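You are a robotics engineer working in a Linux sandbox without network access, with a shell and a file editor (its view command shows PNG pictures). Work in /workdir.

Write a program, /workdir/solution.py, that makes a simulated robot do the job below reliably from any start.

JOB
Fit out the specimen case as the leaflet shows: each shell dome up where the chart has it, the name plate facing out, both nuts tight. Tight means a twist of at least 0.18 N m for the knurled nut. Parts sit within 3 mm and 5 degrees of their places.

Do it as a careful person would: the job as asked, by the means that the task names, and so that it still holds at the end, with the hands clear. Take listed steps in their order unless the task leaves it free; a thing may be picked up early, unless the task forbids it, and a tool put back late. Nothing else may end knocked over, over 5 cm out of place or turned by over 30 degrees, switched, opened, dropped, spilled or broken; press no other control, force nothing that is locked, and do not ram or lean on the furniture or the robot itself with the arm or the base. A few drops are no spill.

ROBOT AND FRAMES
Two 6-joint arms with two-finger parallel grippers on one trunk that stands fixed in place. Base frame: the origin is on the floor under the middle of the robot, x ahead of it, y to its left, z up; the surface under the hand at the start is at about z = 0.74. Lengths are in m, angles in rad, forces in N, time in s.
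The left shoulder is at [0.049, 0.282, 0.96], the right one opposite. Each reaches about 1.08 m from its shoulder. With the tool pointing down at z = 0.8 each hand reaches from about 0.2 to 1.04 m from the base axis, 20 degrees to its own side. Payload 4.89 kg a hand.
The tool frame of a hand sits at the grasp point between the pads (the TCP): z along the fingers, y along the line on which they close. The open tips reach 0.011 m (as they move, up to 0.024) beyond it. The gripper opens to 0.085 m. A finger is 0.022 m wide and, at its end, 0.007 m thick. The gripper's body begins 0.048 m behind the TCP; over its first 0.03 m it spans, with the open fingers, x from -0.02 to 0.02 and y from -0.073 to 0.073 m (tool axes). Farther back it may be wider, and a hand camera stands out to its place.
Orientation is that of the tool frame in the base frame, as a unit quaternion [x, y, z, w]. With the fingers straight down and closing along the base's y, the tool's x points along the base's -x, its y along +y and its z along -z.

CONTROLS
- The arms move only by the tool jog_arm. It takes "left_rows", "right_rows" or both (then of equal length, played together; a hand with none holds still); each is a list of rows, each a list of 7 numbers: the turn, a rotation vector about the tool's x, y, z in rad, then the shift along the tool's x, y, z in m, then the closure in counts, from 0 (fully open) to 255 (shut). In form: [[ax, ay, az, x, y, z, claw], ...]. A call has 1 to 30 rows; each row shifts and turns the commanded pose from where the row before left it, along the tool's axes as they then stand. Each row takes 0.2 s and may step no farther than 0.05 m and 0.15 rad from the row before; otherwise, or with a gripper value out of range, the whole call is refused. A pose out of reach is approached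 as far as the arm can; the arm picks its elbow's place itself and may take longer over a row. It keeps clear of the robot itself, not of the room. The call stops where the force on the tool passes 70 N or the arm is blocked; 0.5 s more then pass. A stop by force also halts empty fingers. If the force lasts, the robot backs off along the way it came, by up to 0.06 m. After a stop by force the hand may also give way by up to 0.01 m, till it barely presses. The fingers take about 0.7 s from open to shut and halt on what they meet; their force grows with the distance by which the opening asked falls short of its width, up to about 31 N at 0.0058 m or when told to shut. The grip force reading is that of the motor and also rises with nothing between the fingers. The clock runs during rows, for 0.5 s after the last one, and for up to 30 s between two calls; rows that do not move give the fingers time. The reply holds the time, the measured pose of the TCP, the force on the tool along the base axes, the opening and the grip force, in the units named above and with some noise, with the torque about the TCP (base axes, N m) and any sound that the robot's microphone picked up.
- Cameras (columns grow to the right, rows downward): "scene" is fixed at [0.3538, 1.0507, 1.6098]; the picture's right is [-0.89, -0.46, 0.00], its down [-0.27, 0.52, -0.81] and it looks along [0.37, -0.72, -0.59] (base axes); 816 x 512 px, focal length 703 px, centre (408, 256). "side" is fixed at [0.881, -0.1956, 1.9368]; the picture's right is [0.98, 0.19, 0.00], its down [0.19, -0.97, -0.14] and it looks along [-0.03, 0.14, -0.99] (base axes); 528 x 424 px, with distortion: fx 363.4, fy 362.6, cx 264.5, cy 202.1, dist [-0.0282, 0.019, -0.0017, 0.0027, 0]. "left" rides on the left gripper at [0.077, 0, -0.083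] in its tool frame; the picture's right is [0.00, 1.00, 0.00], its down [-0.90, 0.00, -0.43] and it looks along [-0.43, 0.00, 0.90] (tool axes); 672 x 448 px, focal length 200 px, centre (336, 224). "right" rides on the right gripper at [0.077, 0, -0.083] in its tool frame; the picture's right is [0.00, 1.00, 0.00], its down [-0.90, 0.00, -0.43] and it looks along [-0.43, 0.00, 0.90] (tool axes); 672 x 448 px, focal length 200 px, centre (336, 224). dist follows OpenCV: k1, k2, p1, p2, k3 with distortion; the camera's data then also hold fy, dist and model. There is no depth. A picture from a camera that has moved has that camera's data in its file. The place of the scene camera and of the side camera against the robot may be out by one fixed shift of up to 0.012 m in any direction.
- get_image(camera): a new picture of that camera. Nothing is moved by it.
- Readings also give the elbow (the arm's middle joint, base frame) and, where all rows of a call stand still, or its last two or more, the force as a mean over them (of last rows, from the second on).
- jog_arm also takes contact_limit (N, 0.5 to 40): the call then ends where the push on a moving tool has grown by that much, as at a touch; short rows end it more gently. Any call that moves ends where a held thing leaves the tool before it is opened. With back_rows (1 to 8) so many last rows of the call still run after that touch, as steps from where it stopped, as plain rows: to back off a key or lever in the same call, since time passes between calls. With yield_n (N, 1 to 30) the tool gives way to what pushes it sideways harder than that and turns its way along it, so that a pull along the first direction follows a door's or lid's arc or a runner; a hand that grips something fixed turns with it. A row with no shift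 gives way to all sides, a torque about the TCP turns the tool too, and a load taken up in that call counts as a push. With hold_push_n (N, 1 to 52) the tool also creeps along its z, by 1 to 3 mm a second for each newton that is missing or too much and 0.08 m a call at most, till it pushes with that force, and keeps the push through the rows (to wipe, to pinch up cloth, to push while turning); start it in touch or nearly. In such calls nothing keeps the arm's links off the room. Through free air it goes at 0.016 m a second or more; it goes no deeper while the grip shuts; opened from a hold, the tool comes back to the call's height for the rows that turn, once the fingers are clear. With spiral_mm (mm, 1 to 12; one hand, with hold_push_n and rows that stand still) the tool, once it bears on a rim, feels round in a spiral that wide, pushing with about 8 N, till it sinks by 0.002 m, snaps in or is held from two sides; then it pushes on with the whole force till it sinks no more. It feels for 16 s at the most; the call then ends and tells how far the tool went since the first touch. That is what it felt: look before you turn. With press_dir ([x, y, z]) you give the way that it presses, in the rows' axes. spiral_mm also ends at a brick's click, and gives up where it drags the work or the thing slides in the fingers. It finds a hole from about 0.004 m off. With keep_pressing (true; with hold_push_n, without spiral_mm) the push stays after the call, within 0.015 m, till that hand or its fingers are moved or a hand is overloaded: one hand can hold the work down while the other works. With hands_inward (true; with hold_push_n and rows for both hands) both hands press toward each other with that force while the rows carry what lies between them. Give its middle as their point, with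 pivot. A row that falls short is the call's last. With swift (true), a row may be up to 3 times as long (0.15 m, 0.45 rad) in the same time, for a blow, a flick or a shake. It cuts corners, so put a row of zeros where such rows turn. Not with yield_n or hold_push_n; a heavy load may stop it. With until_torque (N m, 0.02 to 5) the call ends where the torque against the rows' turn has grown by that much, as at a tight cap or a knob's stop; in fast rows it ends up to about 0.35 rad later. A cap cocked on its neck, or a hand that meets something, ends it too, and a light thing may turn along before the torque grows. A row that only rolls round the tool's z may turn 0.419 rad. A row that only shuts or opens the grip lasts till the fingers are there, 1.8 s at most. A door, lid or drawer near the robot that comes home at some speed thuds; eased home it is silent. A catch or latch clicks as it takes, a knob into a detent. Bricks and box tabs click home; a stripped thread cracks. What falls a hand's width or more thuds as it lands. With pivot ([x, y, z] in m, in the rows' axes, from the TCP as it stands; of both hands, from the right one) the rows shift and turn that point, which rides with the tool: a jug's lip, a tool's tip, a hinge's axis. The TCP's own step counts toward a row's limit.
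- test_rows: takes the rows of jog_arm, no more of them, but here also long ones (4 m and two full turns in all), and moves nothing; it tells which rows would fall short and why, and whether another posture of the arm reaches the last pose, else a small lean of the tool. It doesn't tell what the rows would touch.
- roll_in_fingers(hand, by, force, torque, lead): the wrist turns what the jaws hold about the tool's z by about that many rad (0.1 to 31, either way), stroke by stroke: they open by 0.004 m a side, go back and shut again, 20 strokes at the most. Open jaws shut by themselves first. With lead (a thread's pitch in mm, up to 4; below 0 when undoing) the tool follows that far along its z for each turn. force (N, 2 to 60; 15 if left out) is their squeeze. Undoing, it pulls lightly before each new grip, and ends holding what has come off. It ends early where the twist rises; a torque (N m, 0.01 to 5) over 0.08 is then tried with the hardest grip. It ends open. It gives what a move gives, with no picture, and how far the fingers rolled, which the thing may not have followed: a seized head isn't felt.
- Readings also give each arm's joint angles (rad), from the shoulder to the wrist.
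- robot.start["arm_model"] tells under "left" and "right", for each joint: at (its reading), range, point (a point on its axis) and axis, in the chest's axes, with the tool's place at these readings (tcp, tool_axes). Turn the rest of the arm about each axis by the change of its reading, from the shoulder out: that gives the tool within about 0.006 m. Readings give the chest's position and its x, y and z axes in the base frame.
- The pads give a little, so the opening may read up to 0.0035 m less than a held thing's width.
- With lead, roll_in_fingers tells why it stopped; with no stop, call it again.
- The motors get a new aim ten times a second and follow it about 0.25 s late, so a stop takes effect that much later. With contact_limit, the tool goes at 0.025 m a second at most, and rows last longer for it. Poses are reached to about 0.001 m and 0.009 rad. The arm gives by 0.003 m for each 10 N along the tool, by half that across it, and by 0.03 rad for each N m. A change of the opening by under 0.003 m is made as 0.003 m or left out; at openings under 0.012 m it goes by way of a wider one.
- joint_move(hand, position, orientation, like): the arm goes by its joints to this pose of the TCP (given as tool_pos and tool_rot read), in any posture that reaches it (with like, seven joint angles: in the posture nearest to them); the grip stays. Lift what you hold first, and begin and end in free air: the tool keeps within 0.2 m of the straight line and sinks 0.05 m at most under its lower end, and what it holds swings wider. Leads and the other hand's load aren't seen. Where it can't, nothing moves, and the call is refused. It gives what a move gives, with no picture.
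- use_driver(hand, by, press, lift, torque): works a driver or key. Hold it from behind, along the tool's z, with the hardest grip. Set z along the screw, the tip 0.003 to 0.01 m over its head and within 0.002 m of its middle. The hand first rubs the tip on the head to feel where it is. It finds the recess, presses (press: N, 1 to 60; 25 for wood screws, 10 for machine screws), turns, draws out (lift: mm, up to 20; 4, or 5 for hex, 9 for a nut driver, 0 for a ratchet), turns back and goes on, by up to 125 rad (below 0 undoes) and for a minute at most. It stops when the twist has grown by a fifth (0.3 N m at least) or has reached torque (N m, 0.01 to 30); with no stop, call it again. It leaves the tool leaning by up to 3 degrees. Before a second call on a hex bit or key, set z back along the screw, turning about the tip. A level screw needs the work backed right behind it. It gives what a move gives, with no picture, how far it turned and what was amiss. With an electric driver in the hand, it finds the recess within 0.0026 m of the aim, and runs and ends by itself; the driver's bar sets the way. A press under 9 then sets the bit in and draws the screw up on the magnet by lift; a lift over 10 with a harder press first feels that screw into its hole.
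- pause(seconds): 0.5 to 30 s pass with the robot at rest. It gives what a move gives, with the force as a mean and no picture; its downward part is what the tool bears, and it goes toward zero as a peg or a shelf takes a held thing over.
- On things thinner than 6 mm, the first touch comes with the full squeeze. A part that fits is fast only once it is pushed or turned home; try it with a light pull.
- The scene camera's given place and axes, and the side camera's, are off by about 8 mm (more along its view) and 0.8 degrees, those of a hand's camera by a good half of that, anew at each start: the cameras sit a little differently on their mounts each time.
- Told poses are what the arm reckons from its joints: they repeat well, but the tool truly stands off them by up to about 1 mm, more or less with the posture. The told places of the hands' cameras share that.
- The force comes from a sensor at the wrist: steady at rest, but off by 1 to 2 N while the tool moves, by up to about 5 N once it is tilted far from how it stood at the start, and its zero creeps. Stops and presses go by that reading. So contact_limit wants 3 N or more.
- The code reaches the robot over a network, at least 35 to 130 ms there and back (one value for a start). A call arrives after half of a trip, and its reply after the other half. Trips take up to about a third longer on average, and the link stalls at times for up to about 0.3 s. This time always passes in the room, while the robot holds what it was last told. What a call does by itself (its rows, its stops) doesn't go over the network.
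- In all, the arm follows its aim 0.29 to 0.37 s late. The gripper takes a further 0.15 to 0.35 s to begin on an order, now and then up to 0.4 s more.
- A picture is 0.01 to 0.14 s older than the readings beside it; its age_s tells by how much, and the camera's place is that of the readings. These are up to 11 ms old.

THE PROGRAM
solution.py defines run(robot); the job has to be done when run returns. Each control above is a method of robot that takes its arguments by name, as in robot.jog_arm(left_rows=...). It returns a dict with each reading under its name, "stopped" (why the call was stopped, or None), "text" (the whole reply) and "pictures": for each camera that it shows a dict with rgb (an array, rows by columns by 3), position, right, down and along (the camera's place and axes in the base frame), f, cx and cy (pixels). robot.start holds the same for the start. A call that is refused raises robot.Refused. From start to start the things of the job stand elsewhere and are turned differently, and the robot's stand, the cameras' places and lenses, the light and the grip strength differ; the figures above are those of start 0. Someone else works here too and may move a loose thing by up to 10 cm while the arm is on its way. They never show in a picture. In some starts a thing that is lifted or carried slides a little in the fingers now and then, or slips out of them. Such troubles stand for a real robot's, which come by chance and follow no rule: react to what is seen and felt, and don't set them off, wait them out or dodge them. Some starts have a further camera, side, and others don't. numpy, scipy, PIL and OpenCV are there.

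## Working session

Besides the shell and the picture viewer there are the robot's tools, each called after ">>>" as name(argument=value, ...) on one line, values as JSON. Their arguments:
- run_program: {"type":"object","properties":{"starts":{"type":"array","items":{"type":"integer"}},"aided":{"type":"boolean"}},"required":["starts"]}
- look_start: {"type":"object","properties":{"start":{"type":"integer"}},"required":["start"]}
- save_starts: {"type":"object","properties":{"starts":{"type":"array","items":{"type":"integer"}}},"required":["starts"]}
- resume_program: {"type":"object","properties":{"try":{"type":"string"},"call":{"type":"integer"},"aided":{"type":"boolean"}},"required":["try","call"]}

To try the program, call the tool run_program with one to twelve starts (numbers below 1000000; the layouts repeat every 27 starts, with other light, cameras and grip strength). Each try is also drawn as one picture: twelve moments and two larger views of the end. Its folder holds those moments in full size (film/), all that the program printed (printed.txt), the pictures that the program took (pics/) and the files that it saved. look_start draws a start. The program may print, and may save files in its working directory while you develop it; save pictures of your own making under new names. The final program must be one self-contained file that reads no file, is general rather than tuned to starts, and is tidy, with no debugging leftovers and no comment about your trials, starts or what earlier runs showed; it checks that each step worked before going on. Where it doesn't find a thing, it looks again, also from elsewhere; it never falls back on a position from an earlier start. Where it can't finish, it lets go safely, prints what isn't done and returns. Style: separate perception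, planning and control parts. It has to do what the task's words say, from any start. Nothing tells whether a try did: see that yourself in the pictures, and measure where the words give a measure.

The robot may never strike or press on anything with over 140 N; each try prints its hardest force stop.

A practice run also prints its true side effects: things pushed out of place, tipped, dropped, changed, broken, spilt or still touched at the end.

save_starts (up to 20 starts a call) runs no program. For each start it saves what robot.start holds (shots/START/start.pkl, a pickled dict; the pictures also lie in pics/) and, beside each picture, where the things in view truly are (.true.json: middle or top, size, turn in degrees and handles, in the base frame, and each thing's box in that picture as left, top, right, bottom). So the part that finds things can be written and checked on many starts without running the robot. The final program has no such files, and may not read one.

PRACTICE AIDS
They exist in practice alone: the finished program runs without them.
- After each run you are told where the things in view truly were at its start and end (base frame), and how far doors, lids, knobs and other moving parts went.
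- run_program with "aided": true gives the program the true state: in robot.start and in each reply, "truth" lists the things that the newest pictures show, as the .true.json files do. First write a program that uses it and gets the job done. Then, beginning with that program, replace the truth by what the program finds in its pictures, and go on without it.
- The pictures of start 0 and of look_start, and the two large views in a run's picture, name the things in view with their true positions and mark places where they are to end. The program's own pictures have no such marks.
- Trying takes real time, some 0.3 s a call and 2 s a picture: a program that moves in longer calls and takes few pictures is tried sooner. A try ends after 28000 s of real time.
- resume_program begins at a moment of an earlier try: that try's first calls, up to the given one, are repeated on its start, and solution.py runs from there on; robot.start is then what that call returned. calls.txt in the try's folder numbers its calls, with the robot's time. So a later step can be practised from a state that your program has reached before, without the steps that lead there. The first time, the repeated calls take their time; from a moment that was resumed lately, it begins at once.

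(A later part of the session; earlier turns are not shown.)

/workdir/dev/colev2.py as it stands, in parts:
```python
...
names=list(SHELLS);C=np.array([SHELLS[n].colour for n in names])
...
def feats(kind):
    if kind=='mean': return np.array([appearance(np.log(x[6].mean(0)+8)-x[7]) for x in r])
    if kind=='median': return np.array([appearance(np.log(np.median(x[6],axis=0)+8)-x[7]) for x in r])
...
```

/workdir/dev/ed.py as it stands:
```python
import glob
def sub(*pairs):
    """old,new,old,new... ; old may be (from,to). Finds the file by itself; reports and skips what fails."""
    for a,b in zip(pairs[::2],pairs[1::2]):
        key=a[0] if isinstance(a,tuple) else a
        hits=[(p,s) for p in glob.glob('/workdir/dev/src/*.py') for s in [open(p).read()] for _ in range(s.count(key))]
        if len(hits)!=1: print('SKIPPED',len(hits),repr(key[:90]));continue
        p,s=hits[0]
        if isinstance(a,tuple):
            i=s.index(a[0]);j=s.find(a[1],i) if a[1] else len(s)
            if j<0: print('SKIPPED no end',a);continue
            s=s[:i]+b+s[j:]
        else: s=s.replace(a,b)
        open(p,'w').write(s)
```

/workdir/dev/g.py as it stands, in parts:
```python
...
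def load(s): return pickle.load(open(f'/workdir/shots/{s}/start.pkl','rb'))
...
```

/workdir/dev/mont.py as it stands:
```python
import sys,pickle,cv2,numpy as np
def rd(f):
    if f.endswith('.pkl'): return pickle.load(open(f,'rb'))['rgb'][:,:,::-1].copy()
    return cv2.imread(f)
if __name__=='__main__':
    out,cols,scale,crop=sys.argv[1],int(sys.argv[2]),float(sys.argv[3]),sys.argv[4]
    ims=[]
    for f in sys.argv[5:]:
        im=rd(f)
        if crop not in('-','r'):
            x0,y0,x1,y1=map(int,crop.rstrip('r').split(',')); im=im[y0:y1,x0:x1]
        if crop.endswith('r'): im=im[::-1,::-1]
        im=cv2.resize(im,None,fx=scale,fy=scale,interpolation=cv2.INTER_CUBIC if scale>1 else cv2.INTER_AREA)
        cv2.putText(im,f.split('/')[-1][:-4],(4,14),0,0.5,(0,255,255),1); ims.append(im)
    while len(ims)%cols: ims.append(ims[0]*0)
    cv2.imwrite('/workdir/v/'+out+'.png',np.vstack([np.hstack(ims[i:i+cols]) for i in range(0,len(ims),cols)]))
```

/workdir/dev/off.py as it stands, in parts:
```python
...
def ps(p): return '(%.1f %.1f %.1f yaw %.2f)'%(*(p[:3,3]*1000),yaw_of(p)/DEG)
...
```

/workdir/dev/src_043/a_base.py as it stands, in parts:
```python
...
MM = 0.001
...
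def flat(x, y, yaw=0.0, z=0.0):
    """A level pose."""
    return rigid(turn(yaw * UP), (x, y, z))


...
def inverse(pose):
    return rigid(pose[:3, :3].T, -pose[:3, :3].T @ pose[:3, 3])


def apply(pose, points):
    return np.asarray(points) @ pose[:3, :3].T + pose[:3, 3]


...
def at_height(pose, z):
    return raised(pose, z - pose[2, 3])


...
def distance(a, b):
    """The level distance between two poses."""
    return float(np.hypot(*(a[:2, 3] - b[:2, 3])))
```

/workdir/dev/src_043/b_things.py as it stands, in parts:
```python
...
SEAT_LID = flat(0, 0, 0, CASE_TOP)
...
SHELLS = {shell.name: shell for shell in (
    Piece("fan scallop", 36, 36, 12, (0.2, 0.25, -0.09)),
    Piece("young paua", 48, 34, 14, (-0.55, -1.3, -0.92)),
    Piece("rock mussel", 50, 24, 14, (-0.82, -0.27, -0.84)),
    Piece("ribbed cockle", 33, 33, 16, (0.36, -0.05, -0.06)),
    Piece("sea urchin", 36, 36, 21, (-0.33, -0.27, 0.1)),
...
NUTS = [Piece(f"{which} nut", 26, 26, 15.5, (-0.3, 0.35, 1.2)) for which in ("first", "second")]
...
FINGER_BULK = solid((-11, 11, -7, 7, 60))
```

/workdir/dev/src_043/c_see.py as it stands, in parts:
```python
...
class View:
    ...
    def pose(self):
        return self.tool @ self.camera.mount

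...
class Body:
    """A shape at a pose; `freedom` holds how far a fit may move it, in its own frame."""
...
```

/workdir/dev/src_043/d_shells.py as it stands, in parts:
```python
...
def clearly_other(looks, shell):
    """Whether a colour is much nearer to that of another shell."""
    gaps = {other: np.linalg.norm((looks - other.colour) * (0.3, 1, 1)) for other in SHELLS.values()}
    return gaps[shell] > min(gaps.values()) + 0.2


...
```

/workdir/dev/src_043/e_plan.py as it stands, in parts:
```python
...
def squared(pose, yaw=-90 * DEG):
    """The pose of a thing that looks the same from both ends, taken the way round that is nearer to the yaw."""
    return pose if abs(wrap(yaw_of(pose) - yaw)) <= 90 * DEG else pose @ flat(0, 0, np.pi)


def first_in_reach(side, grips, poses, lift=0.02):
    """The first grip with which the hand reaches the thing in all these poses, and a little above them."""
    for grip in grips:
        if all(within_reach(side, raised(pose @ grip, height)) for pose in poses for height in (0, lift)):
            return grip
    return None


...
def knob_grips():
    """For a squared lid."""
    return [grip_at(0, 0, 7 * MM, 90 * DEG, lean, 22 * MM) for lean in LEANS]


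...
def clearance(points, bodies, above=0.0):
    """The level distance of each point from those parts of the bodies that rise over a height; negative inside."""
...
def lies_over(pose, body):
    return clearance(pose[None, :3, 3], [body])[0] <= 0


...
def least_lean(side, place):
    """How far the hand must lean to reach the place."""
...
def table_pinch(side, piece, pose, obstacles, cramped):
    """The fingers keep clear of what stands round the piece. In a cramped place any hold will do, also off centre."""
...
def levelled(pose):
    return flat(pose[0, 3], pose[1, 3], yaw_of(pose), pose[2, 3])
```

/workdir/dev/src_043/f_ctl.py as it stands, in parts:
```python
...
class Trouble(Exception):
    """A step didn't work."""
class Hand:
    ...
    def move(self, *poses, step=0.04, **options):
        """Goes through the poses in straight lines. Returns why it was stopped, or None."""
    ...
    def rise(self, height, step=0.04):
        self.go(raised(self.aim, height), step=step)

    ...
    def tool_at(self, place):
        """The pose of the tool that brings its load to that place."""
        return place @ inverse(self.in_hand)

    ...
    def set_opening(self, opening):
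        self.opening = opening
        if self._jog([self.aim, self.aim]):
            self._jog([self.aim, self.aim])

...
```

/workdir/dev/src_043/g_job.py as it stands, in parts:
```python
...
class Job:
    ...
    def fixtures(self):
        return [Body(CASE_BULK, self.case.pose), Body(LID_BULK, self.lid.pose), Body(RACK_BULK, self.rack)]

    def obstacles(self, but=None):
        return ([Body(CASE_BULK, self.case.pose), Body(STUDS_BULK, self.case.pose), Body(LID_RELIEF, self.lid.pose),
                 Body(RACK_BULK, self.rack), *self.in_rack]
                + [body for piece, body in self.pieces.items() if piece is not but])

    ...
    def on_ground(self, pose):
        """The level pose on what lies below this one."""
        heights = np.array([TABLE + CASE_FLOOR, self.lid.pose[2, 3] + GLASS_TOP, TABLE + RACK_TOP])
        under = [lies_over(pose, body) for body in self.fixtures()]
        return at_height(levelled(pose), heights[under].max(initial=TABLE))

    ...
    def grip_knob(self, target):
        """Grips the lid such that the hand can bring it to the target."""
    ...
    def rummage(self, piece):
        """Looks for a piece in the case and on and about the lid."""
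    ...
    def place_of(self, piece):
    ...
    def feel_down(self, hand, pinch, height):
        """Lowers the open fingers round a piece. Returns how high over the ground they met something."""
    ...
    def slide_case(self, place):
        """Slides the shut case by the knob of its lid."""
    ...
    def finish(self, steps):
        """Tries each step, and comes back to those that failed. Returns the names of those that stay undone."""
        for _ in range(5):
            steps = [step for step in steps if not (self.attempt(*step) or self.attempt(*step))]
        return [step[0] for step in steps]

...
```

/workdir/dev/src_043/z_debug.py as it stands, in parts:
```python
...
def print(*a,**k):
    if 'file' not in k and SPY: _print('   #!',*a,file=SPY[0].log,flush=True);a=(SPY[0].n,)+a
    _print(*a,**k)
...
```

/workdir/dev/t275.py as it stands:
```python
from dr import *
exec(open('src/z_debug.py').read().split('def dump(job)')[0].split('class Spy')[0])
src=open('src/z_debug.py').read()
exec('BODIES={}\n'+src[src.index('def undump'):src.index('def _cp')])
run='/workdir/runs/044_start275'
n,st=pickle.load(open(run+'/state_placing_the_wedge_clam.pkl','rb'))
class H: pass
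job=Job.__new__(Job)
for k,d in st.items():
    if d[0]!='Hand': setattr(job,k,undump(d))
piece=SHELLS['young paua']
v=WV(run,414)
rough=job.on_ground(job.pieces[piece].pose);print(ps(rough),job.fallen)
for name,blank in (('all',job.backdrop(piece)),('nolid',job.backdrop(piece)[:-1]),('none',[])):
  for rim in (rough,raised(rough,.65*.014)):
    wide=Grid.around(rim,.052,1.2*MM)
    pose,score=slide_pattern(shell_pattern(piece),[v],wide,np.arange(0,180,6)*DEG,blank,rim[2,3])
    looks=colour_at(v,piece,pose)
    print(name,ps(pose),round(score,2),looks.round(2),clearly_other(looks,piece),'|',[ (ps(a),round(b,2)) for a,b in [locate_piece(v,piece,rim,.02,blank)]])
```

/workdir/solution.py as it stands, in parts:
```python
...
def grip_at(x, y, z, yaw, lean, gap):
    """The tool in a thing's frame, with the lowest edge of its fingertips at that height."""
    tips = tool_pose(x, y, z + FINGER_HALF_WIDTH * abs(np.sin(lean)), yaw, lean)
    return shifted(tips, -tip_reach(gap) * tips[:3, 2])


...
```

```bash
cd /workdir/dev; cat > e1.py <<'E'
from ed import sub
sub(('def clearly_other','def locate_piece'),'''def clearly_other(looks, shell):
    """Whether a colour is much nearer to that of another shell, allowing for a highlight that pales it."""
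    gaps = {other: np.linalg.norm((looks - np.outer((0.7, 0.85, 1, 1.2), other.colour)) * (0.3, 1, 1), axis=1).min()
            for other in SHELLS.values()}
    return gaps[shell] > min(gaps.values()) + 0.17


''',
'(-0.55, -1.3, -0.92)','(-0.5, -1.15, -0.85)',
('    def place_of','    def backdrop'),'''    def place_of(self, piece):
        """Where a piece lies. After a false lead, the search for it begins at the case rather than on the table."""
        searches = [lambda: self.search(NUTS if piece in NUTS else list(SHELLS.values())), lambda: self.rummage(piece)]
        for search in searches[::-1] if piece in self.misled else searches:
            if piece not in self.pieces:
                search()
        if piece not in self.pieces:
            self.empty_places = []
            raise Trouble(f"the {piece.name} wasn't found")
        return self.on_ground(self.pieces[piece].pose)

''',
'''        """Finds a piece exactly, from straight above."""
        for _ in range(4):
''','''        """Finds a piece exactly, from straight above."""
        lead = self.place_of(piece)
        for _ in range(4):
''',
'''            if distance(pose, rough) < 0.012:
                return
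        self.empty_places = self.empty_places[-1:] + [self.pieces.pop(piece)]
''','''            if distance(pose, rough) < 0.012:
                self.pieces[piece].support = score
                return
        if not self.pieces.pop(piece).support:
            self.empty_places = self.empty_places[-2:] + [Body(piece.bulk, lead)]
            self.misled ^= {piece}
''',
'self.searched, self.fallen = set(), set()','self.searched, self.fallen, self.misled = set(), set(), set()',
'''        felt = self.felt.pop(piece, [])
        pinch = table_pinch(hand.side, piece, self.pieces[piece].pose, self.obstacles(piece) + felt, bool(felt))
        if self.feel_down(hand, pinch, 0.045 if felt else 0.03) > 0.005:
''','''        felt, pose = self.felt.pop(piece, []), self.pieces[piece].pose
        cramped = bool(felt) or clearance(pose[None, :3, 3], self.fixtures()[:1])[0] < piece.width * MM / 2 + 0.016
        pinch = table_pinch(hand.side, piece, pose, self.obstacles(piece) + felt, cramped)
        if self.feel_down(hand, pinch, 0.045 if cramped else 0.03) > 0.005:
''',
'''        if short > 0.008:
            raise Trouble(f"the fingers met something behind''','''        if short > 0.008:
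            self.felt[piece] = []
            raise Trouble(f"the fingers met something behind''',
'lane = far and rake_way','lane = far and piece not in self.felt and rake_way',
)
E
python3 e1.py; cat >> colev2.py <<'E'
L=feats('mean')
rej=np.array([[clearly_other(l,s) for s in SHELLS.values()] for l in L])
print('NOW rej',rej[np.arange(len(y)),y].sum(),{f'{names[a]}->{names[b]}':round(float(1-rej[(y==a)&(off<.03),b].mean()),2) for a in range(9) for b in range(10) if a!=b and rej[(y==a)&(off<.03),b].mean()<.9})
E
python3 colev2.py | tail -1; python3 t275.py; cat build.py; cat x266.py
```

```text
NOW rej 0 {'ribbed cockle->fan scallop': 0.38, 'sea urchin->ribbed cockle': 0.22, 'spotted cowrie->cushion star': 0.19, 'turban snail->sea urchin': 0.1}
(816.1 -82.6 740.0 yaw 106.88) set()
all (812.1 -80.6 740.0 yaw 84.00) 0.32 [-0.4  -0.49 -0.45] False | [('(819.8 -84.4 740.0 yaw 101.15)', np.float64(0.4))]
all (815.7 -81.8 749.1 yaw 102.00) 0.85 [-0.28 -0.62 -0.54] False | [('(816.6 -82.7 749.1 yaw 100.42)', np.float64(0.97))]
nolid (820.5 -85.4 740.0 yaw 96.00) 0.89 [-0.24 -0.63 -0.54] False | [('(819.8 -84.4 740.0 yaw 101.15)', np.float64(1.01))]
nolid (815.7 -81.8 749.1 yaw 102.00) 0.85 [-0.28 -0.62 -0.54] False | [('(816.6 -82.7 749.1 yaw 100.42)', np.float64(0.97))]
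none (819.3 -84.2 740.0 yaw 96.00) 1.17 [-0.27 -0.63 -0.55] False | [('(819.8 -84.4 740.0 yaw 101.15)', np.float64(1.29))]
none (815.7 -81.8 749.1 yaw 102.00) 1.12 [-0.28 -0.62 -0.54] False | [('(816.6 -82.7 749.1 yaw 100.42)', np.float64(1.24))]
# python3 build.py stage1,stage2 [state.pkl]   |  python3 build.py final
import sys,glob,pickle,base64
src=''.join(open(f).read() for f in sorted(glob.glob('/workdir/dev/src/[a-y]_*.py')))
if sys.argv[1]=='final': src=''.join(l for l in src.splitlines(True) if not l.lstrip().startswith('note(')).rstrip()+'\n'
else:
    st,n=None,0
    if len(sys.argv)>2:
        n,d=pickle.load(open(sys.argv[2],'rb'));n=int(sys.argv[3]) if len(sys.argv)>3 else n;st=base64.b64encode(pickle.dumps(d)).decode();print('resume at call',n)
    stages=[open(s[1:]).read() if s[0]=='@' else s for s in sys.argv[1].split(',')]
    src+=f"STAGES={stages!r}\nSTATE={st!r}\nCALL0={n}\n"+open('/workdir/dev/src/z_debug.py').read()
open('/workdir/solution.py','w').write(src);compile(src,'s','exec')
for h in (R,L): h.aim,h.opening=h.pose,h.gap
s=job.strips[2];job.in_rack=[o for o in job.in_rack if o is not s];s.pose=flat(0.77,-0.26,0,TABLE+0.05)
```

```bash
cd /workdir/dev; python3 - <<'E'
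from ed import sub
sub('self.felt[piece] = []\n','self.felt[piece] = [Body(FINGER_BULK, self.on_ground(start))]\n')
E
cat > x275.py <<'E'
for h in (R,L): h.aim,h.opening=h.pose,h.gap
job.fallen={SHELLS['young paua']};job.searched={L,R};job.misled=set()
print(job.finish([('paua',job.place_shell,SHELLS['young paua'],0.82)]))
E
python3 build.py @x275.py ../runs/044_start275/state_fail187.pkl
```

```text
resume at call 187
```

>>> resume_program(try="044_start275", call=187, aided=true)

```text
start 275: the program ran to its end; ended at 522 s after 66 calls; force stops 0; side effects: none; picture: runs/045_start275/film.png
truly, at the start (base frame, m): specimen case middle [0.926, -0.141, 0.767], turned 95.0 degrees; long divider middle [0.825, -0.424, 0.761], turned -17.0 degrees; short divider middle [0.909, -0.56, 0.761], turned -107.0 degrees; short divider middle [0.868, -0.547, 0.761], turned -107.0 degrees; short divider middle [0.828, -0.535, 0.761], turned -107.0 degrees; short divider middle [0.788, -0.522, 0.761], turned -107.0 degrees; name plate middle [0.727, -0.503, 0.762], turned -107.0 degrees; fan scallop middle [0.796, 0.269, 0.746], turned 9.0 degrees; young paua middle [0.874, 0.189, 0.747], turned -36.0 degrees; rock mussel middle [0.975, 0.206, 0.747], turned 173.0 degrees; ribbed cockle middle [0.647, 0.166, 0.748], turned -47.0 degrees; sea urchin middle [0.865, 0.092, 0.75], turned 119.0 degrees; spotted cowrie middle [0.721, 0.187, 0.75], turned -162.0 degrees; turban snail middle [0.799, 0.153, 0.752], turned -163.0 degrees; violet snail middle [0.789, 0.342, 0.75], turned 34.0 degrees; cushion star middle [0.712, 0.25, 0.746], turned 123.0 degrees
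truly, at the end (base frame, m): specimen case middle [0.72, -0.131, 0.767], turned 91.0 degrees; long divider middle [0.717, -0.13, 0.761], turned 91.0 degrees; short divider middle [0.717, -0.228, 0.761], turned 1.0 degrees; short divider middle [0.717, -0.163, 0.761], turned 1.0 degrees; short divider middle [0.716, -0.098, 0.761], turned 1.0 degrees; short divider middle [0.716, -0.033, 0.761], turned 1.0 degrees; name plate middle [0.727, -0.503, 0.762], turned -107.0 degrees; fan scallop middle [0.796, 0.269, 0.746], turned 9.0 degrees; young paua middle [0.812, -0.081, 0.751], turned -75.0 degrees; rock mussel middle [0.975, 0.206, 0.747], turned 173.0 degrees; ribbed cockle middle [0.647, 0.166, 0.748], turned -47.0 degrees; sea urchin middle [0.865, 0.092, 0.75], turned 119.0 degrees; spotted cowrie middle [0.721, 0.187, 0.75], turned -162.0 degrees; turban snail middle [0.799, 0.153, 0.752], turned -163.0 degrees; violet snail middle [0.789, 0.342, 0.75], turned 34.0 degrees; cushion star middle [0.712, 0.25, 0.746], turned 123.0 degrees
194 paua: the fingers met something beside the young paua
201 paua: the fingers met something beside the young paua
207 paua: the fingers met something beside the young paua
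213 paua: the fingers met something beside the young paua
219 paua: the fingers met something beside the young paua
225 paua: the fingers met something beside the young paua
231 paua: the fingers met something beside the young paua
237 paua: the fingers met something beside the young paua
243 paua: the fingers met something beside the young paua
249 paua: the fingers met something beside the young paua
251 ['paua']
```

```bash
cd /workdir/dev; grep "#" ../runs/045_start275/log.txt | grep -v DONE | cut -c1-170
```

```text
   # refit case False (716.8 -130.4 740.3 yaw 90.73) 0.94 127 moved 0.22
   # sight young paua 0.02 (815.9 -82.9 748.0 yaw 103.00) 1.13 in case (46.2 -99.7 8.0 yaw 12.26) TRUE (47.2 -97.8 -1.0 yaw -165.73) tilt 16
   # sight young paua 0.02 (816.1 -82.5 749.1 yaw 106.16) 1.43 in case (46.7 -99.9 9.1 yaw 15.43) TRUE (47.2 -97.8 -1.0 yaw -165.73) tilt 16
   # down width 47.18 opening 59.18 room 6.00 high 7.85 yaw 1.16
   #! paua: the fingers met something beside the young paua
   # sight young paua 0.02 (813.5 -80.8 749.1 yaw 103.33) 0.87 in case (48.4 -97.3 9.1 yaw 12.60) TRUE (48.2 -95.8 -1.0 yaw -165.73) tilt 15
   # down width 47.18 opening 59.18 room 6.00 high 8.75 yaw -1.67
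   #! paua: the fingers met something beside the young paua
   # sight young paua 0.02 (813.6 -81.0 749.1 yaw 102.64) 0.84 in case (48.2 -97.4 9.1 yaw 11.91) TRUE (48.2 -95.8 -1.0 yaw -165.73) tilt 15
   # down width 48.00 opening 60.00 room 6.00 high 38.53 yaw 12.64
   #! paua: the fingers met something beside the young paua
   # sight young paua 0.02 (813.6 -81.0 749.1 yaw 103.42) 0.85 in case (48.1 -97.4 9.1 yaw 12.69) TRUE (48.2 -95.8 -1.0 yaw -165.73) tilt 15
   # down width 47.18 opening 59.18 room 6.00 high 8.75 yaw -1.58
   #! paua: the fingers met something beside the young paua
   # sight young paua 0.02 (813.8 -81.0 749.1 yaw 102.88) 0.84 in case (48.2 -97.6 9.1 yaw 12.15) TRUE (48.2 -95.8 -1.0 yaw -165.73) tilt 15
   # down width 47.18 opening 59.18 room 6.00 high 8.65 yaw -2.12
   #! paua: the fingers met something beside the young paua
   # sight young paua 0.02 (813.4 -81.5 749.1 yaw 103.38) 0.85 in case (47.7 -97.2 9.1 yaw 12.65) TRUE (48.2 -95.8 -1.0 yaw -165.73) tilt 15
   # down width 47.18 opening 59.18 room 6.00 high 8.85 yaw -1.62
   #! paua: the fingers met something beside the young paua
   # sight young paua 0.02 (813.1 -80.9 749.1 yaw 104.19) 0.84 in case (48.3 -96.9 9.1 yaw 13.46) TRUE (48.2 -95.8 -1.0 yaw -165.73) tilt 15
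   # down width 47.18 opening 59.18 room 6.00 high 8.75 yaw -0.81
   #! paua: the fingers met something beside the young paua
   # sight young paua 0.02 (813.2 -81.3 749.1 yaw 102.07) 0.84 in case (47.9 -97.0 9.1 yaw 11.33) TRUE (48.2 -95.8 -1.0 yaw -165.73) tilt 15
   # down width 47.18 opening 59.18 room 6.00 high 8.75 yaw -2.93
   #! paua: the fingers met something beside the young paua
   # sight young paua 0.02 (813.3 -80.8 749.1 yaw 104.07) 0.84 in case (48.3 -97.1 9.1 yaw 13.34) TRUE (48.2 -95.8 -1.0 yaw -165.73) tilt 15
   # down width 47.18 opening 59.18 room 6.00 high 8.65 yaw -0.93
   #! paua: the fingers met something beside the young paua
   # sight young paua 0.02 (813.1 -80.9 749.1 yaw 104.34) 0.84 in case (48.2 -96.9 9.1 yaw 13.61) TRUE (48.2 -95.8 -1.0 yaw -165.73) tilt 15
   # down width 47.18 opening 59.18 room 6.00 high 8.75 yaw -0.66
   #! paua: the fingers met something beside the young paua
   #! ['paua']
```

```bash
cd /workdir/dev; python3 - <<'E'
from off import *
import re
seen=set()
for f in sorted(glob.glob('../runs/0[34]*/state_case.pkl')):
    s=int(f.split('start')[1].split('/')[0])%27
    if s in seen: continue
    seen.add(s);st=pickle.load(open(f,'rb'))[1]
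    cs,case,lid=st['case_start'][1],st['case'][2],st['lid'][2]
    now=squared(case);c=np.array([(x,-.078,0) for x in(-.182,.182)])
    g=lambda p:(apply(inverse(now)@squared(p),c)[:,1]*1e3-79.5).round()
    def lean(p):
        for k,gr in enumerate(knob_grips()):
            if first_in_reach('right',[gr],[squared(p)],.05) is not None: return 3*k
    print(s,ps(cs),'gap now',g(lid),'at start',g(cs),'lean',lean(lid),lean(cs),lean(squared(cs)@flat(0,.02)))
E
```

```text
0 (904.5 -51.6 740.0 yaw -90.16) gap now [24. 23.] at start [49. 47.] lean 0 3 9
1 (905.0 -150.6 740.0 yaw -90.04) gap now [27. 23.] at start [31. 27.] lean 0 0 0
12 (933.9 -67.2 740.0 yaw -85.82) gap now [22. 59.] at start [38. 78.] lean 6 9 12
4 (898.9 -80.7 740.0 yaw -90.27) gap now [41. 19.] at start [41. 19.] lean 0 0 3
5 (921.2 -140.0 740.0 yaw 95.22) gap now [22. 51.] at start [34. 64.] lean 0 0 3
7 (914.6 -23.7 740.0 yaw -90.67) gap now [44. 22.] at start [57. 34.] lean 6 9 12
2 (904.1 37.2 740.0 yaw -88.95) gap now [21. 28.] at start [25. 32.] lean 12 12 18
3 (916.9 0.3 740.0 yaw -90.79) gap now [34. 22.] at start [56. 42.] lean 6 12 15
6 (923.9 -124.1 740.0 yaw 86.37) gap now [25. 21.] at start [45. 41.] lean 0 3 6
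8 (918.1 -110.0 740.0 yaw -88.66) gap now [28. 21.] at start [48. 41.] lean 0 3 6
9 (919.8 -66.1 740.0 yaw -91.77) gap now [41. 24.] at start [59. 40.] lean 3 6 9
10 (904.9 50.1 740.0 yaw -90.07) gap now [33. 21.] at start [37. 24.] lean 15 15 21
11 (912.2 -16.4 740.0 yaw 92.97) gap now [19. 33.] at start [19. 33.] lean 9 9 12
13 (934.1 -76.4 740.0 yaw -85.55) gap now [21. 61.] at start [46. 91.] lean 3 9 12
14 (932.2 -63.6 740.0 yaw -90.84) gap now [24. 36.] at start [40. 53.] lean 6 9 12
15 (912.2 -148.6 740.0 yaw -90.27) gap now [35. 24.] at start [38. 27.] lean 0 0 3
16 (931.1 -66.6 740.0 yaw -95.56) gap now [49. 23.] at start [62. 34.] lean 6 9 12
17 (935.8 -118.4 740.0 yaw -89.68) gap now [23. 50.] at start [39. 68.] lean 0 6 9
18 (917.5 -41.7 740.0 yaw -84.26) gap now [23. 48.] at start [35. 61.] lean 6 6 12
19 (940.3 -78.7 740.0 yaw -89.00) gap now [21. 43.] at start [24. 47.] lean 9 9 12
20 (917.5 -40.1 740.0 yaw -86.50) gap now [24. 35.] at start [36. 48.] lean 6 6 12
21 (914.9 -59.6 740.0 yaw -95.42) gap now [57. 23.] at start [57. 23.] lean 6 6 9
22 (915.8 -3.5 740.0 yaw -94.98) gap now [56. 21.] at start [80. 41.] lean 6 12 15
23 (923.0 -52.9 740.0 yaw -93.62) gap now [26. 24.] at start [51. 49.] lean 3 9 12
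24 (909.2 -60.8 740.0 yaw -89.92) gap now [23. 29.] at start [27. 32.] lean 3 3 9
25 (939.3 54.7 740.0 yaw -91.17) gap now [21. 21.] at start [28. 29.] lean 24 24 30
26 (940.4 -10.3 740.0 yaw -87.96) gap now [23. 38.] at start [48. 64.] lean 9 15 21
```

```bash
cd /workdir/dev; python3 - <<'E'
from ed import sub
sub(('    def slide_case(self, place):','    def bring_studs_near'),'''    def slide_case(self, place):
        """Slides the shut case by the knob of its lid."""
        self.case.pose = self.slide_lid(squared(place @ SEAT_LID)) @ self.case.pose

''',
'''    def drag_case(self, target):''','''    def slide_lid(self, target):
        """Returns the motion that the lid made."""
        hand = self.grip_knob(target)
        before = self.lid.pose
        hand.move(hand.tool_at(target), step=0.005, contact_limit=15)
        hand.set_opening(0.04)
        hand.rise(0.03)
        self.lid.pose = at_height(levelled(self.lid.pose), target[2, 3])
        return self.lid.pose @ inverse(before)

    def drag_case(self, target):''',
'''            far = least_lean(hand.side, pose) > 0
''','''            if piece in self.felt and lies_between(pose, *self.fixtures()[:2]):
                del self.felt[piece]
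                self.slide_lid(squared(self.lid.pose) @ flat(0, 0.025))
                continue
            far = least_lean(hand.side, pose) > 0
''',
'''def reaches_upright(''','''def lies_between(pose, case, lid):
    """Whether a place is in the gap between the case and the lid that is parked behind it."""
    from_case, from_lid = (clearance(pose[None, :3, 3], [body])[0] for body in (case, lid))
    return 0 < from_case < 0.032 and from_lid < min(0.022, 0.04 - from_case) and not lies_over(lid.pose, case)


def reaches_upright(''')
E
python3 build.py @x275.py ../runs/044_start275/state_fail187.pkl
```

```text
resume at call 187
```

>>> resume_program(try="044_start275", call=187, aided=true)

```text
start 275: the program ran to its end; ended at 615 s after 104 calls; force stops 0; side effects: none; picture: runs/046_start275/film.png
truly, at the start (base frame, m): specimen case middle [0.926, -0.141, 0.767], turned 95.0 degrees; long divider middle [0.825, -0.424, 0.761], turned -17.0 degrees; short divider middle [0.909, -0.56, 0.761], turned -107.0 degrees; short divider middle [0.868, -0.547, 0.761], turned -107.0 degrees; short divider middle [0.828, -0.535, 0.761], turned -107.0 degrees; short divider middle [0.788, -0.522, 0.761], turned -107.0 degrees; name plate middle [0.727, -0.503, 0.762], turned -107.0 degrees; fan scallop middle [0.796, 0.269, 0.746], turned 9.0 degrees; young paua middle [0.874, 0.189, 0.747], turned -36.0 degrees; rock mussel middle [0.975, 0.206, 0.747], turned 173.0 degrees; ribbed cockle middle [0.647, 0.166, 0.748], turned -47.0 degrees; sea urchin middle [0.865, 0.092, 0.75], turned 119.0 degrees; spotted cowrie middle [0.721, 0.187, 0.75], turned -162.0 degrees; turban snail middle [0.799, 0.153, 0.752], turned -163.0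 degrees; violet snail middle [0.789, 0.342, 0.75], turned 34.0 degrees; cushion star middle [0.712, 0.25, 0.746], turned 123.0 degrees
truly, at the end (base frame, m): specimen case middle [0.721, -0.131, 0.767], turned 91.0 degrees; long divider middle [0.717, -0.13, 0.761], turned 91.0 degrees; short divider middle [0.718, -0.228, 0.761], turned 1.0 degrees; short divider middle [0.718, -0.163, 0.761], turned 1.0 degrees; short divider middle [0.717, -0.098, 0.761], turned 1.0 degrees; short divider middle [0.716, -0.033, 0.761], turned 1.0 degrees; name plate middle [0.727, -0.503, 0.762], turned -107.0 degrees; fan scallop middle [0.796, 0.269, 0.746], turned 9.0 degrees; young paua middle [0.682, -0.197, 0.755], turned -90.0 degrees; rock mussel middle [0.975, 0.206, 0.747], turned 173.0 degrees; sea urchin middle [0.865, 0.092, 0.75], turned 119.0 degrees; turban snail middle [0.799, 0.153, 0.752], turned -163.0 degrees; violet snail middle [0.789, 0.342, 0.75], turned 34.0 degrees; cushion star middle [0.712, 0.25, 0.746], turned 123.0 degrees; wedge clam middle [0.966, 0.28, 0.746], turned -75.0 degrees; clear pane middle [0.935, -0.138, 0.752], turned -85.0 degrees
194 paua: the fingers met something beside the young paua
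213 paua: the fingers met something beside the young paua
249 paua: the left hand lost what it held
289 []
```

```bash
cd /workdir/dev; grep "#" ../runs/046_start275/log.txt | grep -v DONE | cut -c1-170
```

```text
   # refit case False (716.9 -130.8 740.3 yaw 90.76) 0.91 128 moved 0.60
   # sight young paua 0.02 (815.9 -83.2 748.0 yaw 104.47) 1.12 in case (46.3 -99.6 8.0 yaw 13.71) TRUE (47.5 -97.7 -1.0 yaw -165.76) tilt 16
   # sight young paua 0.02 (816.2 -82.4 749.1 yaw 106.49) 1.40 in case (47.1 -99.9 9.1 yaw 15.73) TRUE (47.5 -97.7 -1.0 yaw -165.76) tilt 16
   # down width 47.18 opening 59.18 room 6.00 high 7.97 yaw 1.49
   #! paua: the fingers met something beside the young paua
   # sight young paua 0.02 (813.3 -81.2 749.1 yaw 102.67) 0.85 in case (48.3 -97.0 9.1 yaw 11.92) TRUE (48.5 -95.7 -1.0 yaw -165.76) tilt 15
   # refit lid False (909.9 -140.4 739.6 yaw -85.33) 0.90 274 moved 0.38
   # sight young paua 0.02 (819.3 -81.2 740.0 yaw 102.54) 1.06 in case (48.2 -103.0 0.0 yaw 11.78) TRUE (48.5 -101.7 0.0 yaw -162.76) tilt 0
   # down width 44.71 opening 56.71 room 6.00 high 8.89 yaw -18.43
   #! paua: the fingers met something beside the young paua
   # sight young paua 0.02 (818.6 -80.4 740.0 yaw 108.59) 1.56 in case (49.1 -102.3 0.0 yaw 17.83) TRUE (48.5 -101.7 0.0 yaw -162.76) tilt 0
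   # down width 48.00 opening 60.00 room 6.00 high -0.07 yaw 18.59
   # gap 47.60
   # put 3.84 47.60
   # sight young paua 0.02 (729.1 111.1 740.0 yaw 108.69) 1.56 in case (241.8 -15.4 0.0 yaw 17.94) TRUE (240.6 -15.2 0.0 yaw -162.76) tilt 0
   # INSPECTED young paua 238 (729.1 111.1 740.0 yaw 108.69)
   # attitude young paua (729.9 111.1 740.0 yaw 108.00) tilt 0.00 TRUE (240.6 -15.2 0.0 yaw -162.76) tilt 0
   # sight young paua 0.02 (729.4 111.1 740.0 yaw 108.24) 1.55 in case (241.7 -15.7 0.0 yaw 17.48) TRUE (240.6 -15.2 0.0 yaw -162.76) tilt 0
   # down width 34.00 opening 46.00 room 6.00 high 0.55 yaw -71.76
   # gap 33.20
   # refit case False (717.2 -130.7 739.9 yaw 90.43) 0.92 168 moved 0.28
   # put 17.53 0.00
   #! paua: the left hand lost what it held
   # refit case False (717.3 -130.9 739.5 yaw 90.47) 0.85 345 moved 0.25
   # sight young paua 0.02 (678.8 -196.9 748.0 yaw 82.81) 1.49 in case (-65.7 39.1 8.0 yaw -7.67) TRUE (-66.8 38.9 8.0 yaw 173.53) tilt 0
   # down width 38.68 opening 45.00 room 0.85 high 0.43 yaw 49.81
   # gap 34.80
   # put 3.89 34.80
   # sight young paua 0.02 (668.9 457.1 740.0 yaw 71.58) 1.50 in case (588.4 43.5 0.0 yaw -18.89) TRUE (588.3 43.5 0.0 yaw 160.53) tilt 0
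   # INSPECTED young paua 274 (668.9 457.1 740.0 yaw 71.58)
   # attitude young paua (669.3 457.7 740.0 yaw 72.00) tilt 0.00 TRUE (588.3 43.5 0.0 yaw 160.53) tilt 0
   # sight young paua 0.02 (668.9 457.6 740.0 yaw 71.59) 1.52 in case (588.8 43.6 0.0 yaw -18.89) TRUE (588.3 43.5 0.0 yaw 160.53) tilt 0
   # down width 34.00 opening 46.00 room 6.00 high 0.62 yaw 71.59
   # gap 33.20
   # refit case False (717.5 -130.5 739.4 yaw 90.46) 0.87 181 moved 0.41
   # put 3.80 33.20
   # refit case False (717.3 -131.1 739.7 yaw 90.53) 0.85 343 moved 0.60
   # sight young paua 0.02 (682.7 -196.1 748.0 yaw 90.85) 1.52 in case (-64.7 35.2 8.0 yaw 0.31) TRUE (-65.6 35.9 8.0 yaw 179.47) tilt 0
   #! []
```

```bash
cd /workdir/dev; grep -n "rake\|scallop\|DONE fail" ../runs/044_start273/log.txt | cut -c1-150 | head -24; ls ../runs/044_start273/state_fail*
```

```text
96:   # found False fan scallop (966.0 244.0 740.0 yaw 0.00) young paua (906.0 374.0 740.0 yaw 0.00) rock mussel (780.0 242.0 740.0 yaw 0.00) ribbed c
197:   # DONE fail143
220:   # DONE fail161
249:   # DONE fail182
555:   # sight fan scallop 0.02 (969.4 244.6 740.0 yaw -0.00) 1.01 in case (-246.1 261.0 0.0 yaw 88.74) TRUE (-246.5 261.7 0.0 yaw -90.26) tilt 0
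558:   # rake 4.56 (998.8 238.9 765.8 yaw 169.08) (943.8 249.5 765.8 yaw 169.08)
564:   # sight fan scallop 0.02 (872.7 284.3 740.0 yaw -0.00) 0.13 in case (-287.9 165.3 0.0 yaw 88.74) TRUE (-194.0 331.5 0.0 yaw -80.26) tilt 0
565:   # sight fan scallop 0.11 (1039.4 189.3 740.0 yaw 0.00) 0.42 in case (-189.3 329.8 0.0 yaw 88.74) TRUE (-194.0 331.5 0.0 yaw -80.26) tilt 0
566:   #! placing the fan scallop: the fan scallop is not where it was
569:   # DONE fail392
588:   # found True fan scallop (1034.0 192.0 740.0 yaw 0.00)
591:   # sight fan scallop 0.02 (1041.0 195.2 740.0 yaw 0.00) 1.03 in case (-195.2 331.5 0.0 yaw 88.74) TRUE (-194.0 331.5 0.0 yaw -80.26) tilt 0
594:   # rake 20.14 (1060.3 185.0 766.2 yaw 152.09) (940.2 248.6 766.2 yaw 152.09)
595:   #! placing the fan scallop: the fingers met something behind the fan scallop
598:   # DONE fail416
601:   # sight fan scallop 0.02 (1041.0 195.1 740.0 yaw 0.00) 1.07 in case (-195.1 331.5 0.0 yaw 88.74) TRUE (-194.0 331.5 0.0 yaw -80.26) tilt 0
604:   # rake 18.24 (1060.3 184.9 766.2 yaw 152.09) (940.1 248.5 766.2 yaw 152.09)
605:   #! placing the fan scallop: the fingers met something behind the fan scallop
608:   # DONE fail422
611:   # sight fan scallop 0.02 (1040.8 195.3 740.0 yaw 0.00) 1.10 in case (-195.3 331.3 0.0 yaw 88.74) TRUE (-194.0 331.5 0.0 yaw -80.26) tilt 0
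614:   # rake 17.08 (1060.1 185.1 766.2 yaw 152.10) (939.9 248.7 766.2 yaw 152.10)
615:   #! placing the fan scallop: the fingers met something behind the fan scallop
618:   # DONE fail428
621:   # sight fan scallop 0.02 (1040.9 195.3 740.0 yaw 0.00) 1.06 in case (-195.3 331.5 0.0 yaw 88.74) TRUE (-194.0 331.5 0.0 yaw -80.26) tilt 0
../runs/044_start273/state_fail143.pkl
../runs/044_start273/state_fail161.pkl
../runs/044_start273/state_fail182.pkl
../runs/044_start273/state_fail392.pkl
../runs/044_start273/state_fail416.pkl
../runs/044_start273/state_fail422.pkl
../runs/044_start273/state_fail428.pkl
../runs/044_start273/state_fail434.pkl
../runs/044_start273/state_fail440.pkl
../runs/044_start273/state_fail446.pkl
../runs/044_start273/state_fail452.pkl
```

```bash
cd /workdir/dev; cat > x273.py <<'E'
for h in (R,L): h.aim,h.opening=h.pose,h.gap
job.searched={L,R};job.misled=set()
print(job.finish([('scallop',job.place_shell,SHELLS['fan scallop'],0.82)]))
E
python3 build.py @x273.py ../runs/044_start273/state_fail416.pkl; python3 mont.py a 2 1.3 r ../runs/044_start273/v0418.pkl ../runs/044_start273/v0389.pkl; ls ../runs/044_start273/v03[89]*
```

```text
resume at call 416
../runs/044_start273/v0381.pkl
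../runs/044_start273/v0383.pkl
../runs/044_start273/v0390.pkl
../runs/044_start273/v0395.pkl
../runs/044_start273/v0397.pkl
../runs/044_start273/v0399.pklTraceback (most recent call last):
  File "/workdir/dev/mont.py", line 9, in <module>
    im=rd(f)
  File "/workdir/dev/mont.py", line 3, in rd
    if f.endswith('.pkl'): return pickle.load(open(f,'rb'))['rgb'][:,:,::-1].copy()
                                              ~~~~^^^^^^^^
FileNotFoundError: [Errno 2] No such file or directory: '../runs/044_start273/v0389.pkl'
```

>>> resume_program(try="044_start273", call=416, aided=true)

```text
start 273: the program ran to its end; ended at 939 s after 45 calls; force stops 1, the hardest at 70 N; side effects: none; picture: runs/047_start273/film.png
truly, at the start (base frame, m): specimen case middle [0.913, 0.0, 0.767], turned -91.0 degrees; long divider middle [0.838, -0.249, 0.761], turned 3.0 degrees; short divider middle [0.963, -0.348, 0.761], turned -87.0 degrees; short divider middle [0.921, -0.35, 0.761], turned -87.0 degrees; short divider middle [0.879, -0.352, 0.761], turned -87.0 degrees; short divider middle [0.837, -0.355, 0.761], turned -87.0 degrees; name plate middle [0.773, -0.358, 0.762], turned -87.0 degrees; fan scallop middle [0.97, 0.245, 0.746], turned -179.0 degrees; young paua middle [0.906, 0.374, 0.747], turned 143.0 degrees; rock mussel middle [0.773, 0.24, 0.747], turned -173.0 degrees; ribbed cockle middle [0.63, 0.293, 0.748], turned -43.0 degrees; sea urchin middle [0.79, 0.423, 0.75], turned 64.0 degrees; spotted cowrie middle [0.894, 0.25, 0.75], turned -155.0 degrees; turban snail middle [0.933, 0.453, 0.752], turned 3.0 degrees; violet snail middle [0.692, 0.326, 0.75], turned 60.0 degrees; cushion star middle [0.822, 0.321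, 0.746], turned 49.0 degrees
truly, at the end (base frame, m): specimen case middle [0.71, -0.008, 0.767], turned -89.0 degrees; long divider middle [0.713, -0.007, 0.761], turned 91.0 degrees; short divider middle [0.716, -0.105, 0.761], turned 1.0 degrees; short divider middle [0.714, -0.04, 0.761], turned 1.0 degrees; short divider middle [0.713, 0.025, 0.761], turned 1.0 degrees; short divider middle [0.711, 0.09, 0.761], turned 1.0 degrees; name plate middle [0.775, -0.357, 0.762], turned -87.0 degrees; fan scallop middle [0.746, 0.122, 0.754], turned 143.0 degrees; young paua middle [0.748, 0.058, 0.755], turned 92.0 degrees; rock mussel middle [0.749, -0.007, 0.755], turned -89.0 degrees; ribbed cockle middle [0.751, -0.072, 0.756], turned -90.0 degrees; sea urchin middle [0.753, -0.137, 0.758], turned 20.0 degrees; spotted cowrie middle [0.675, 0.122, 0.758], turned -89.0 degrees; turban snail middle [0.677, 0.056, 0.76], turned -44.0 degrees; violet snail middle [0.678, -0.007, 0.758], turned 12.0 degrees; cushion star middle [0.682, -0.074, 0.754], turned 7.0 degrees
420 scallop: the fingers met something behind the fan scallop
429 scallop: the left hand missed its grip
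459 []
```

```bash
cd /workdir/dev; grep "#" ../runs/047_start273/log.txt | grep -v DONE | cut -c1-170
```

```text
   # sight fan scallop 0.02 (1040.9 195.2 740.0 yaw 0.00) 1.08 in case (-195.2 331.5 0.0 yaw 88.74) TRUE (-194.0 331.5 0.0 yaw -80.26) tilt 0
   # rake 17.94 (1060.3 185.0 766.2 yaw 152.09) (940.1 248.6 766.2 yaw 152.09)
   #! scallop: the fingers met something behind the fan scallop
   # sight fan scallop 0.02 (1041.0 195.3 740.0 yaw 0.00) 1.09 in case (-195.3 331.5 0.0 yaw 88.74) TRUE (-194.0 331.5 0.0 yaw -80.26) tilt 0
   # down width 36.00 opening 48.00 room 6.00 high 0.42 yaw -12.90
   #! scallop: the left hand missed its grip
   # sight fan scallop 0.02 (1055.1 192.7 740.0 yaw -0.00) 1.00 in case (-192.4 345.6 0.0 yaw 88.74) TRUE (-191.6 345.5 0.0 yaw -79.26) tilt 0
   # sight fan scallop 0.02 (1055.4 192.6 740.0 yaw 0.00) 1.06 in case (-192.3 345.9 0.0 yaw 88.74) TRUE (-191.6 345.5 0.0 yaw -79.26) tilt 0
   # down width 35.98 opening 47.98 room 6.00 high 0.66 yaw 2.13
   # gap 34.80
   # put 3.84 34.80
   # sight fan scallop 0.02 (891.2 249.7 740.0 yaw -0.00) 1.05 in case (-252.9 183.0 0.0 yaw 88.74) TRUE (-253.2 182.8 0.0 yaw -80.26) tilt 0
   # down width 36.00 opening 48.00 room 6.00 high 0.45 yaw -0.00
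   # gap 36.70
   # refit case False (713.7 -7.9 740.2 yaw -88.74) 0.91 216 moved 0.66
   # put 3.80 36.70
   # refit case False (713.9 -7.5 740.2 yaw -88.82) 0.90 167 moved 0.44
   # sight fan scallop 0.02 (746.1 121.8 748.0 yaw -0.00) 0.83 in case (-128.6 34.8 8.0 yaw 88.82) TRUE (-128.8 34.7 8.0 yaw -128.18) tilt 0
   #! []
```

```bash
cd /workdir/dev; python3 - <<'E'
from ed import sub
sub('grip_at(0.005 * (lean > 0), (low + high) / 2, 0, 0, lean, high - low)','grip_at(8 * MM * min(2 * np.sin(lean), 1), (low + high) / 2, 0, 0, lean, high - low)')
E
cp -r src src_048; python3 build.py final; python3 lint.py; wc /workdir/solution.py; grep -n "checkpoint\|self.true\|SPY\|traceback\|note(" /workdir/solution.py
```

```text
UNDEFINED set()
2486 lines
  2485  14853 120871 /workdir/solution.py
```

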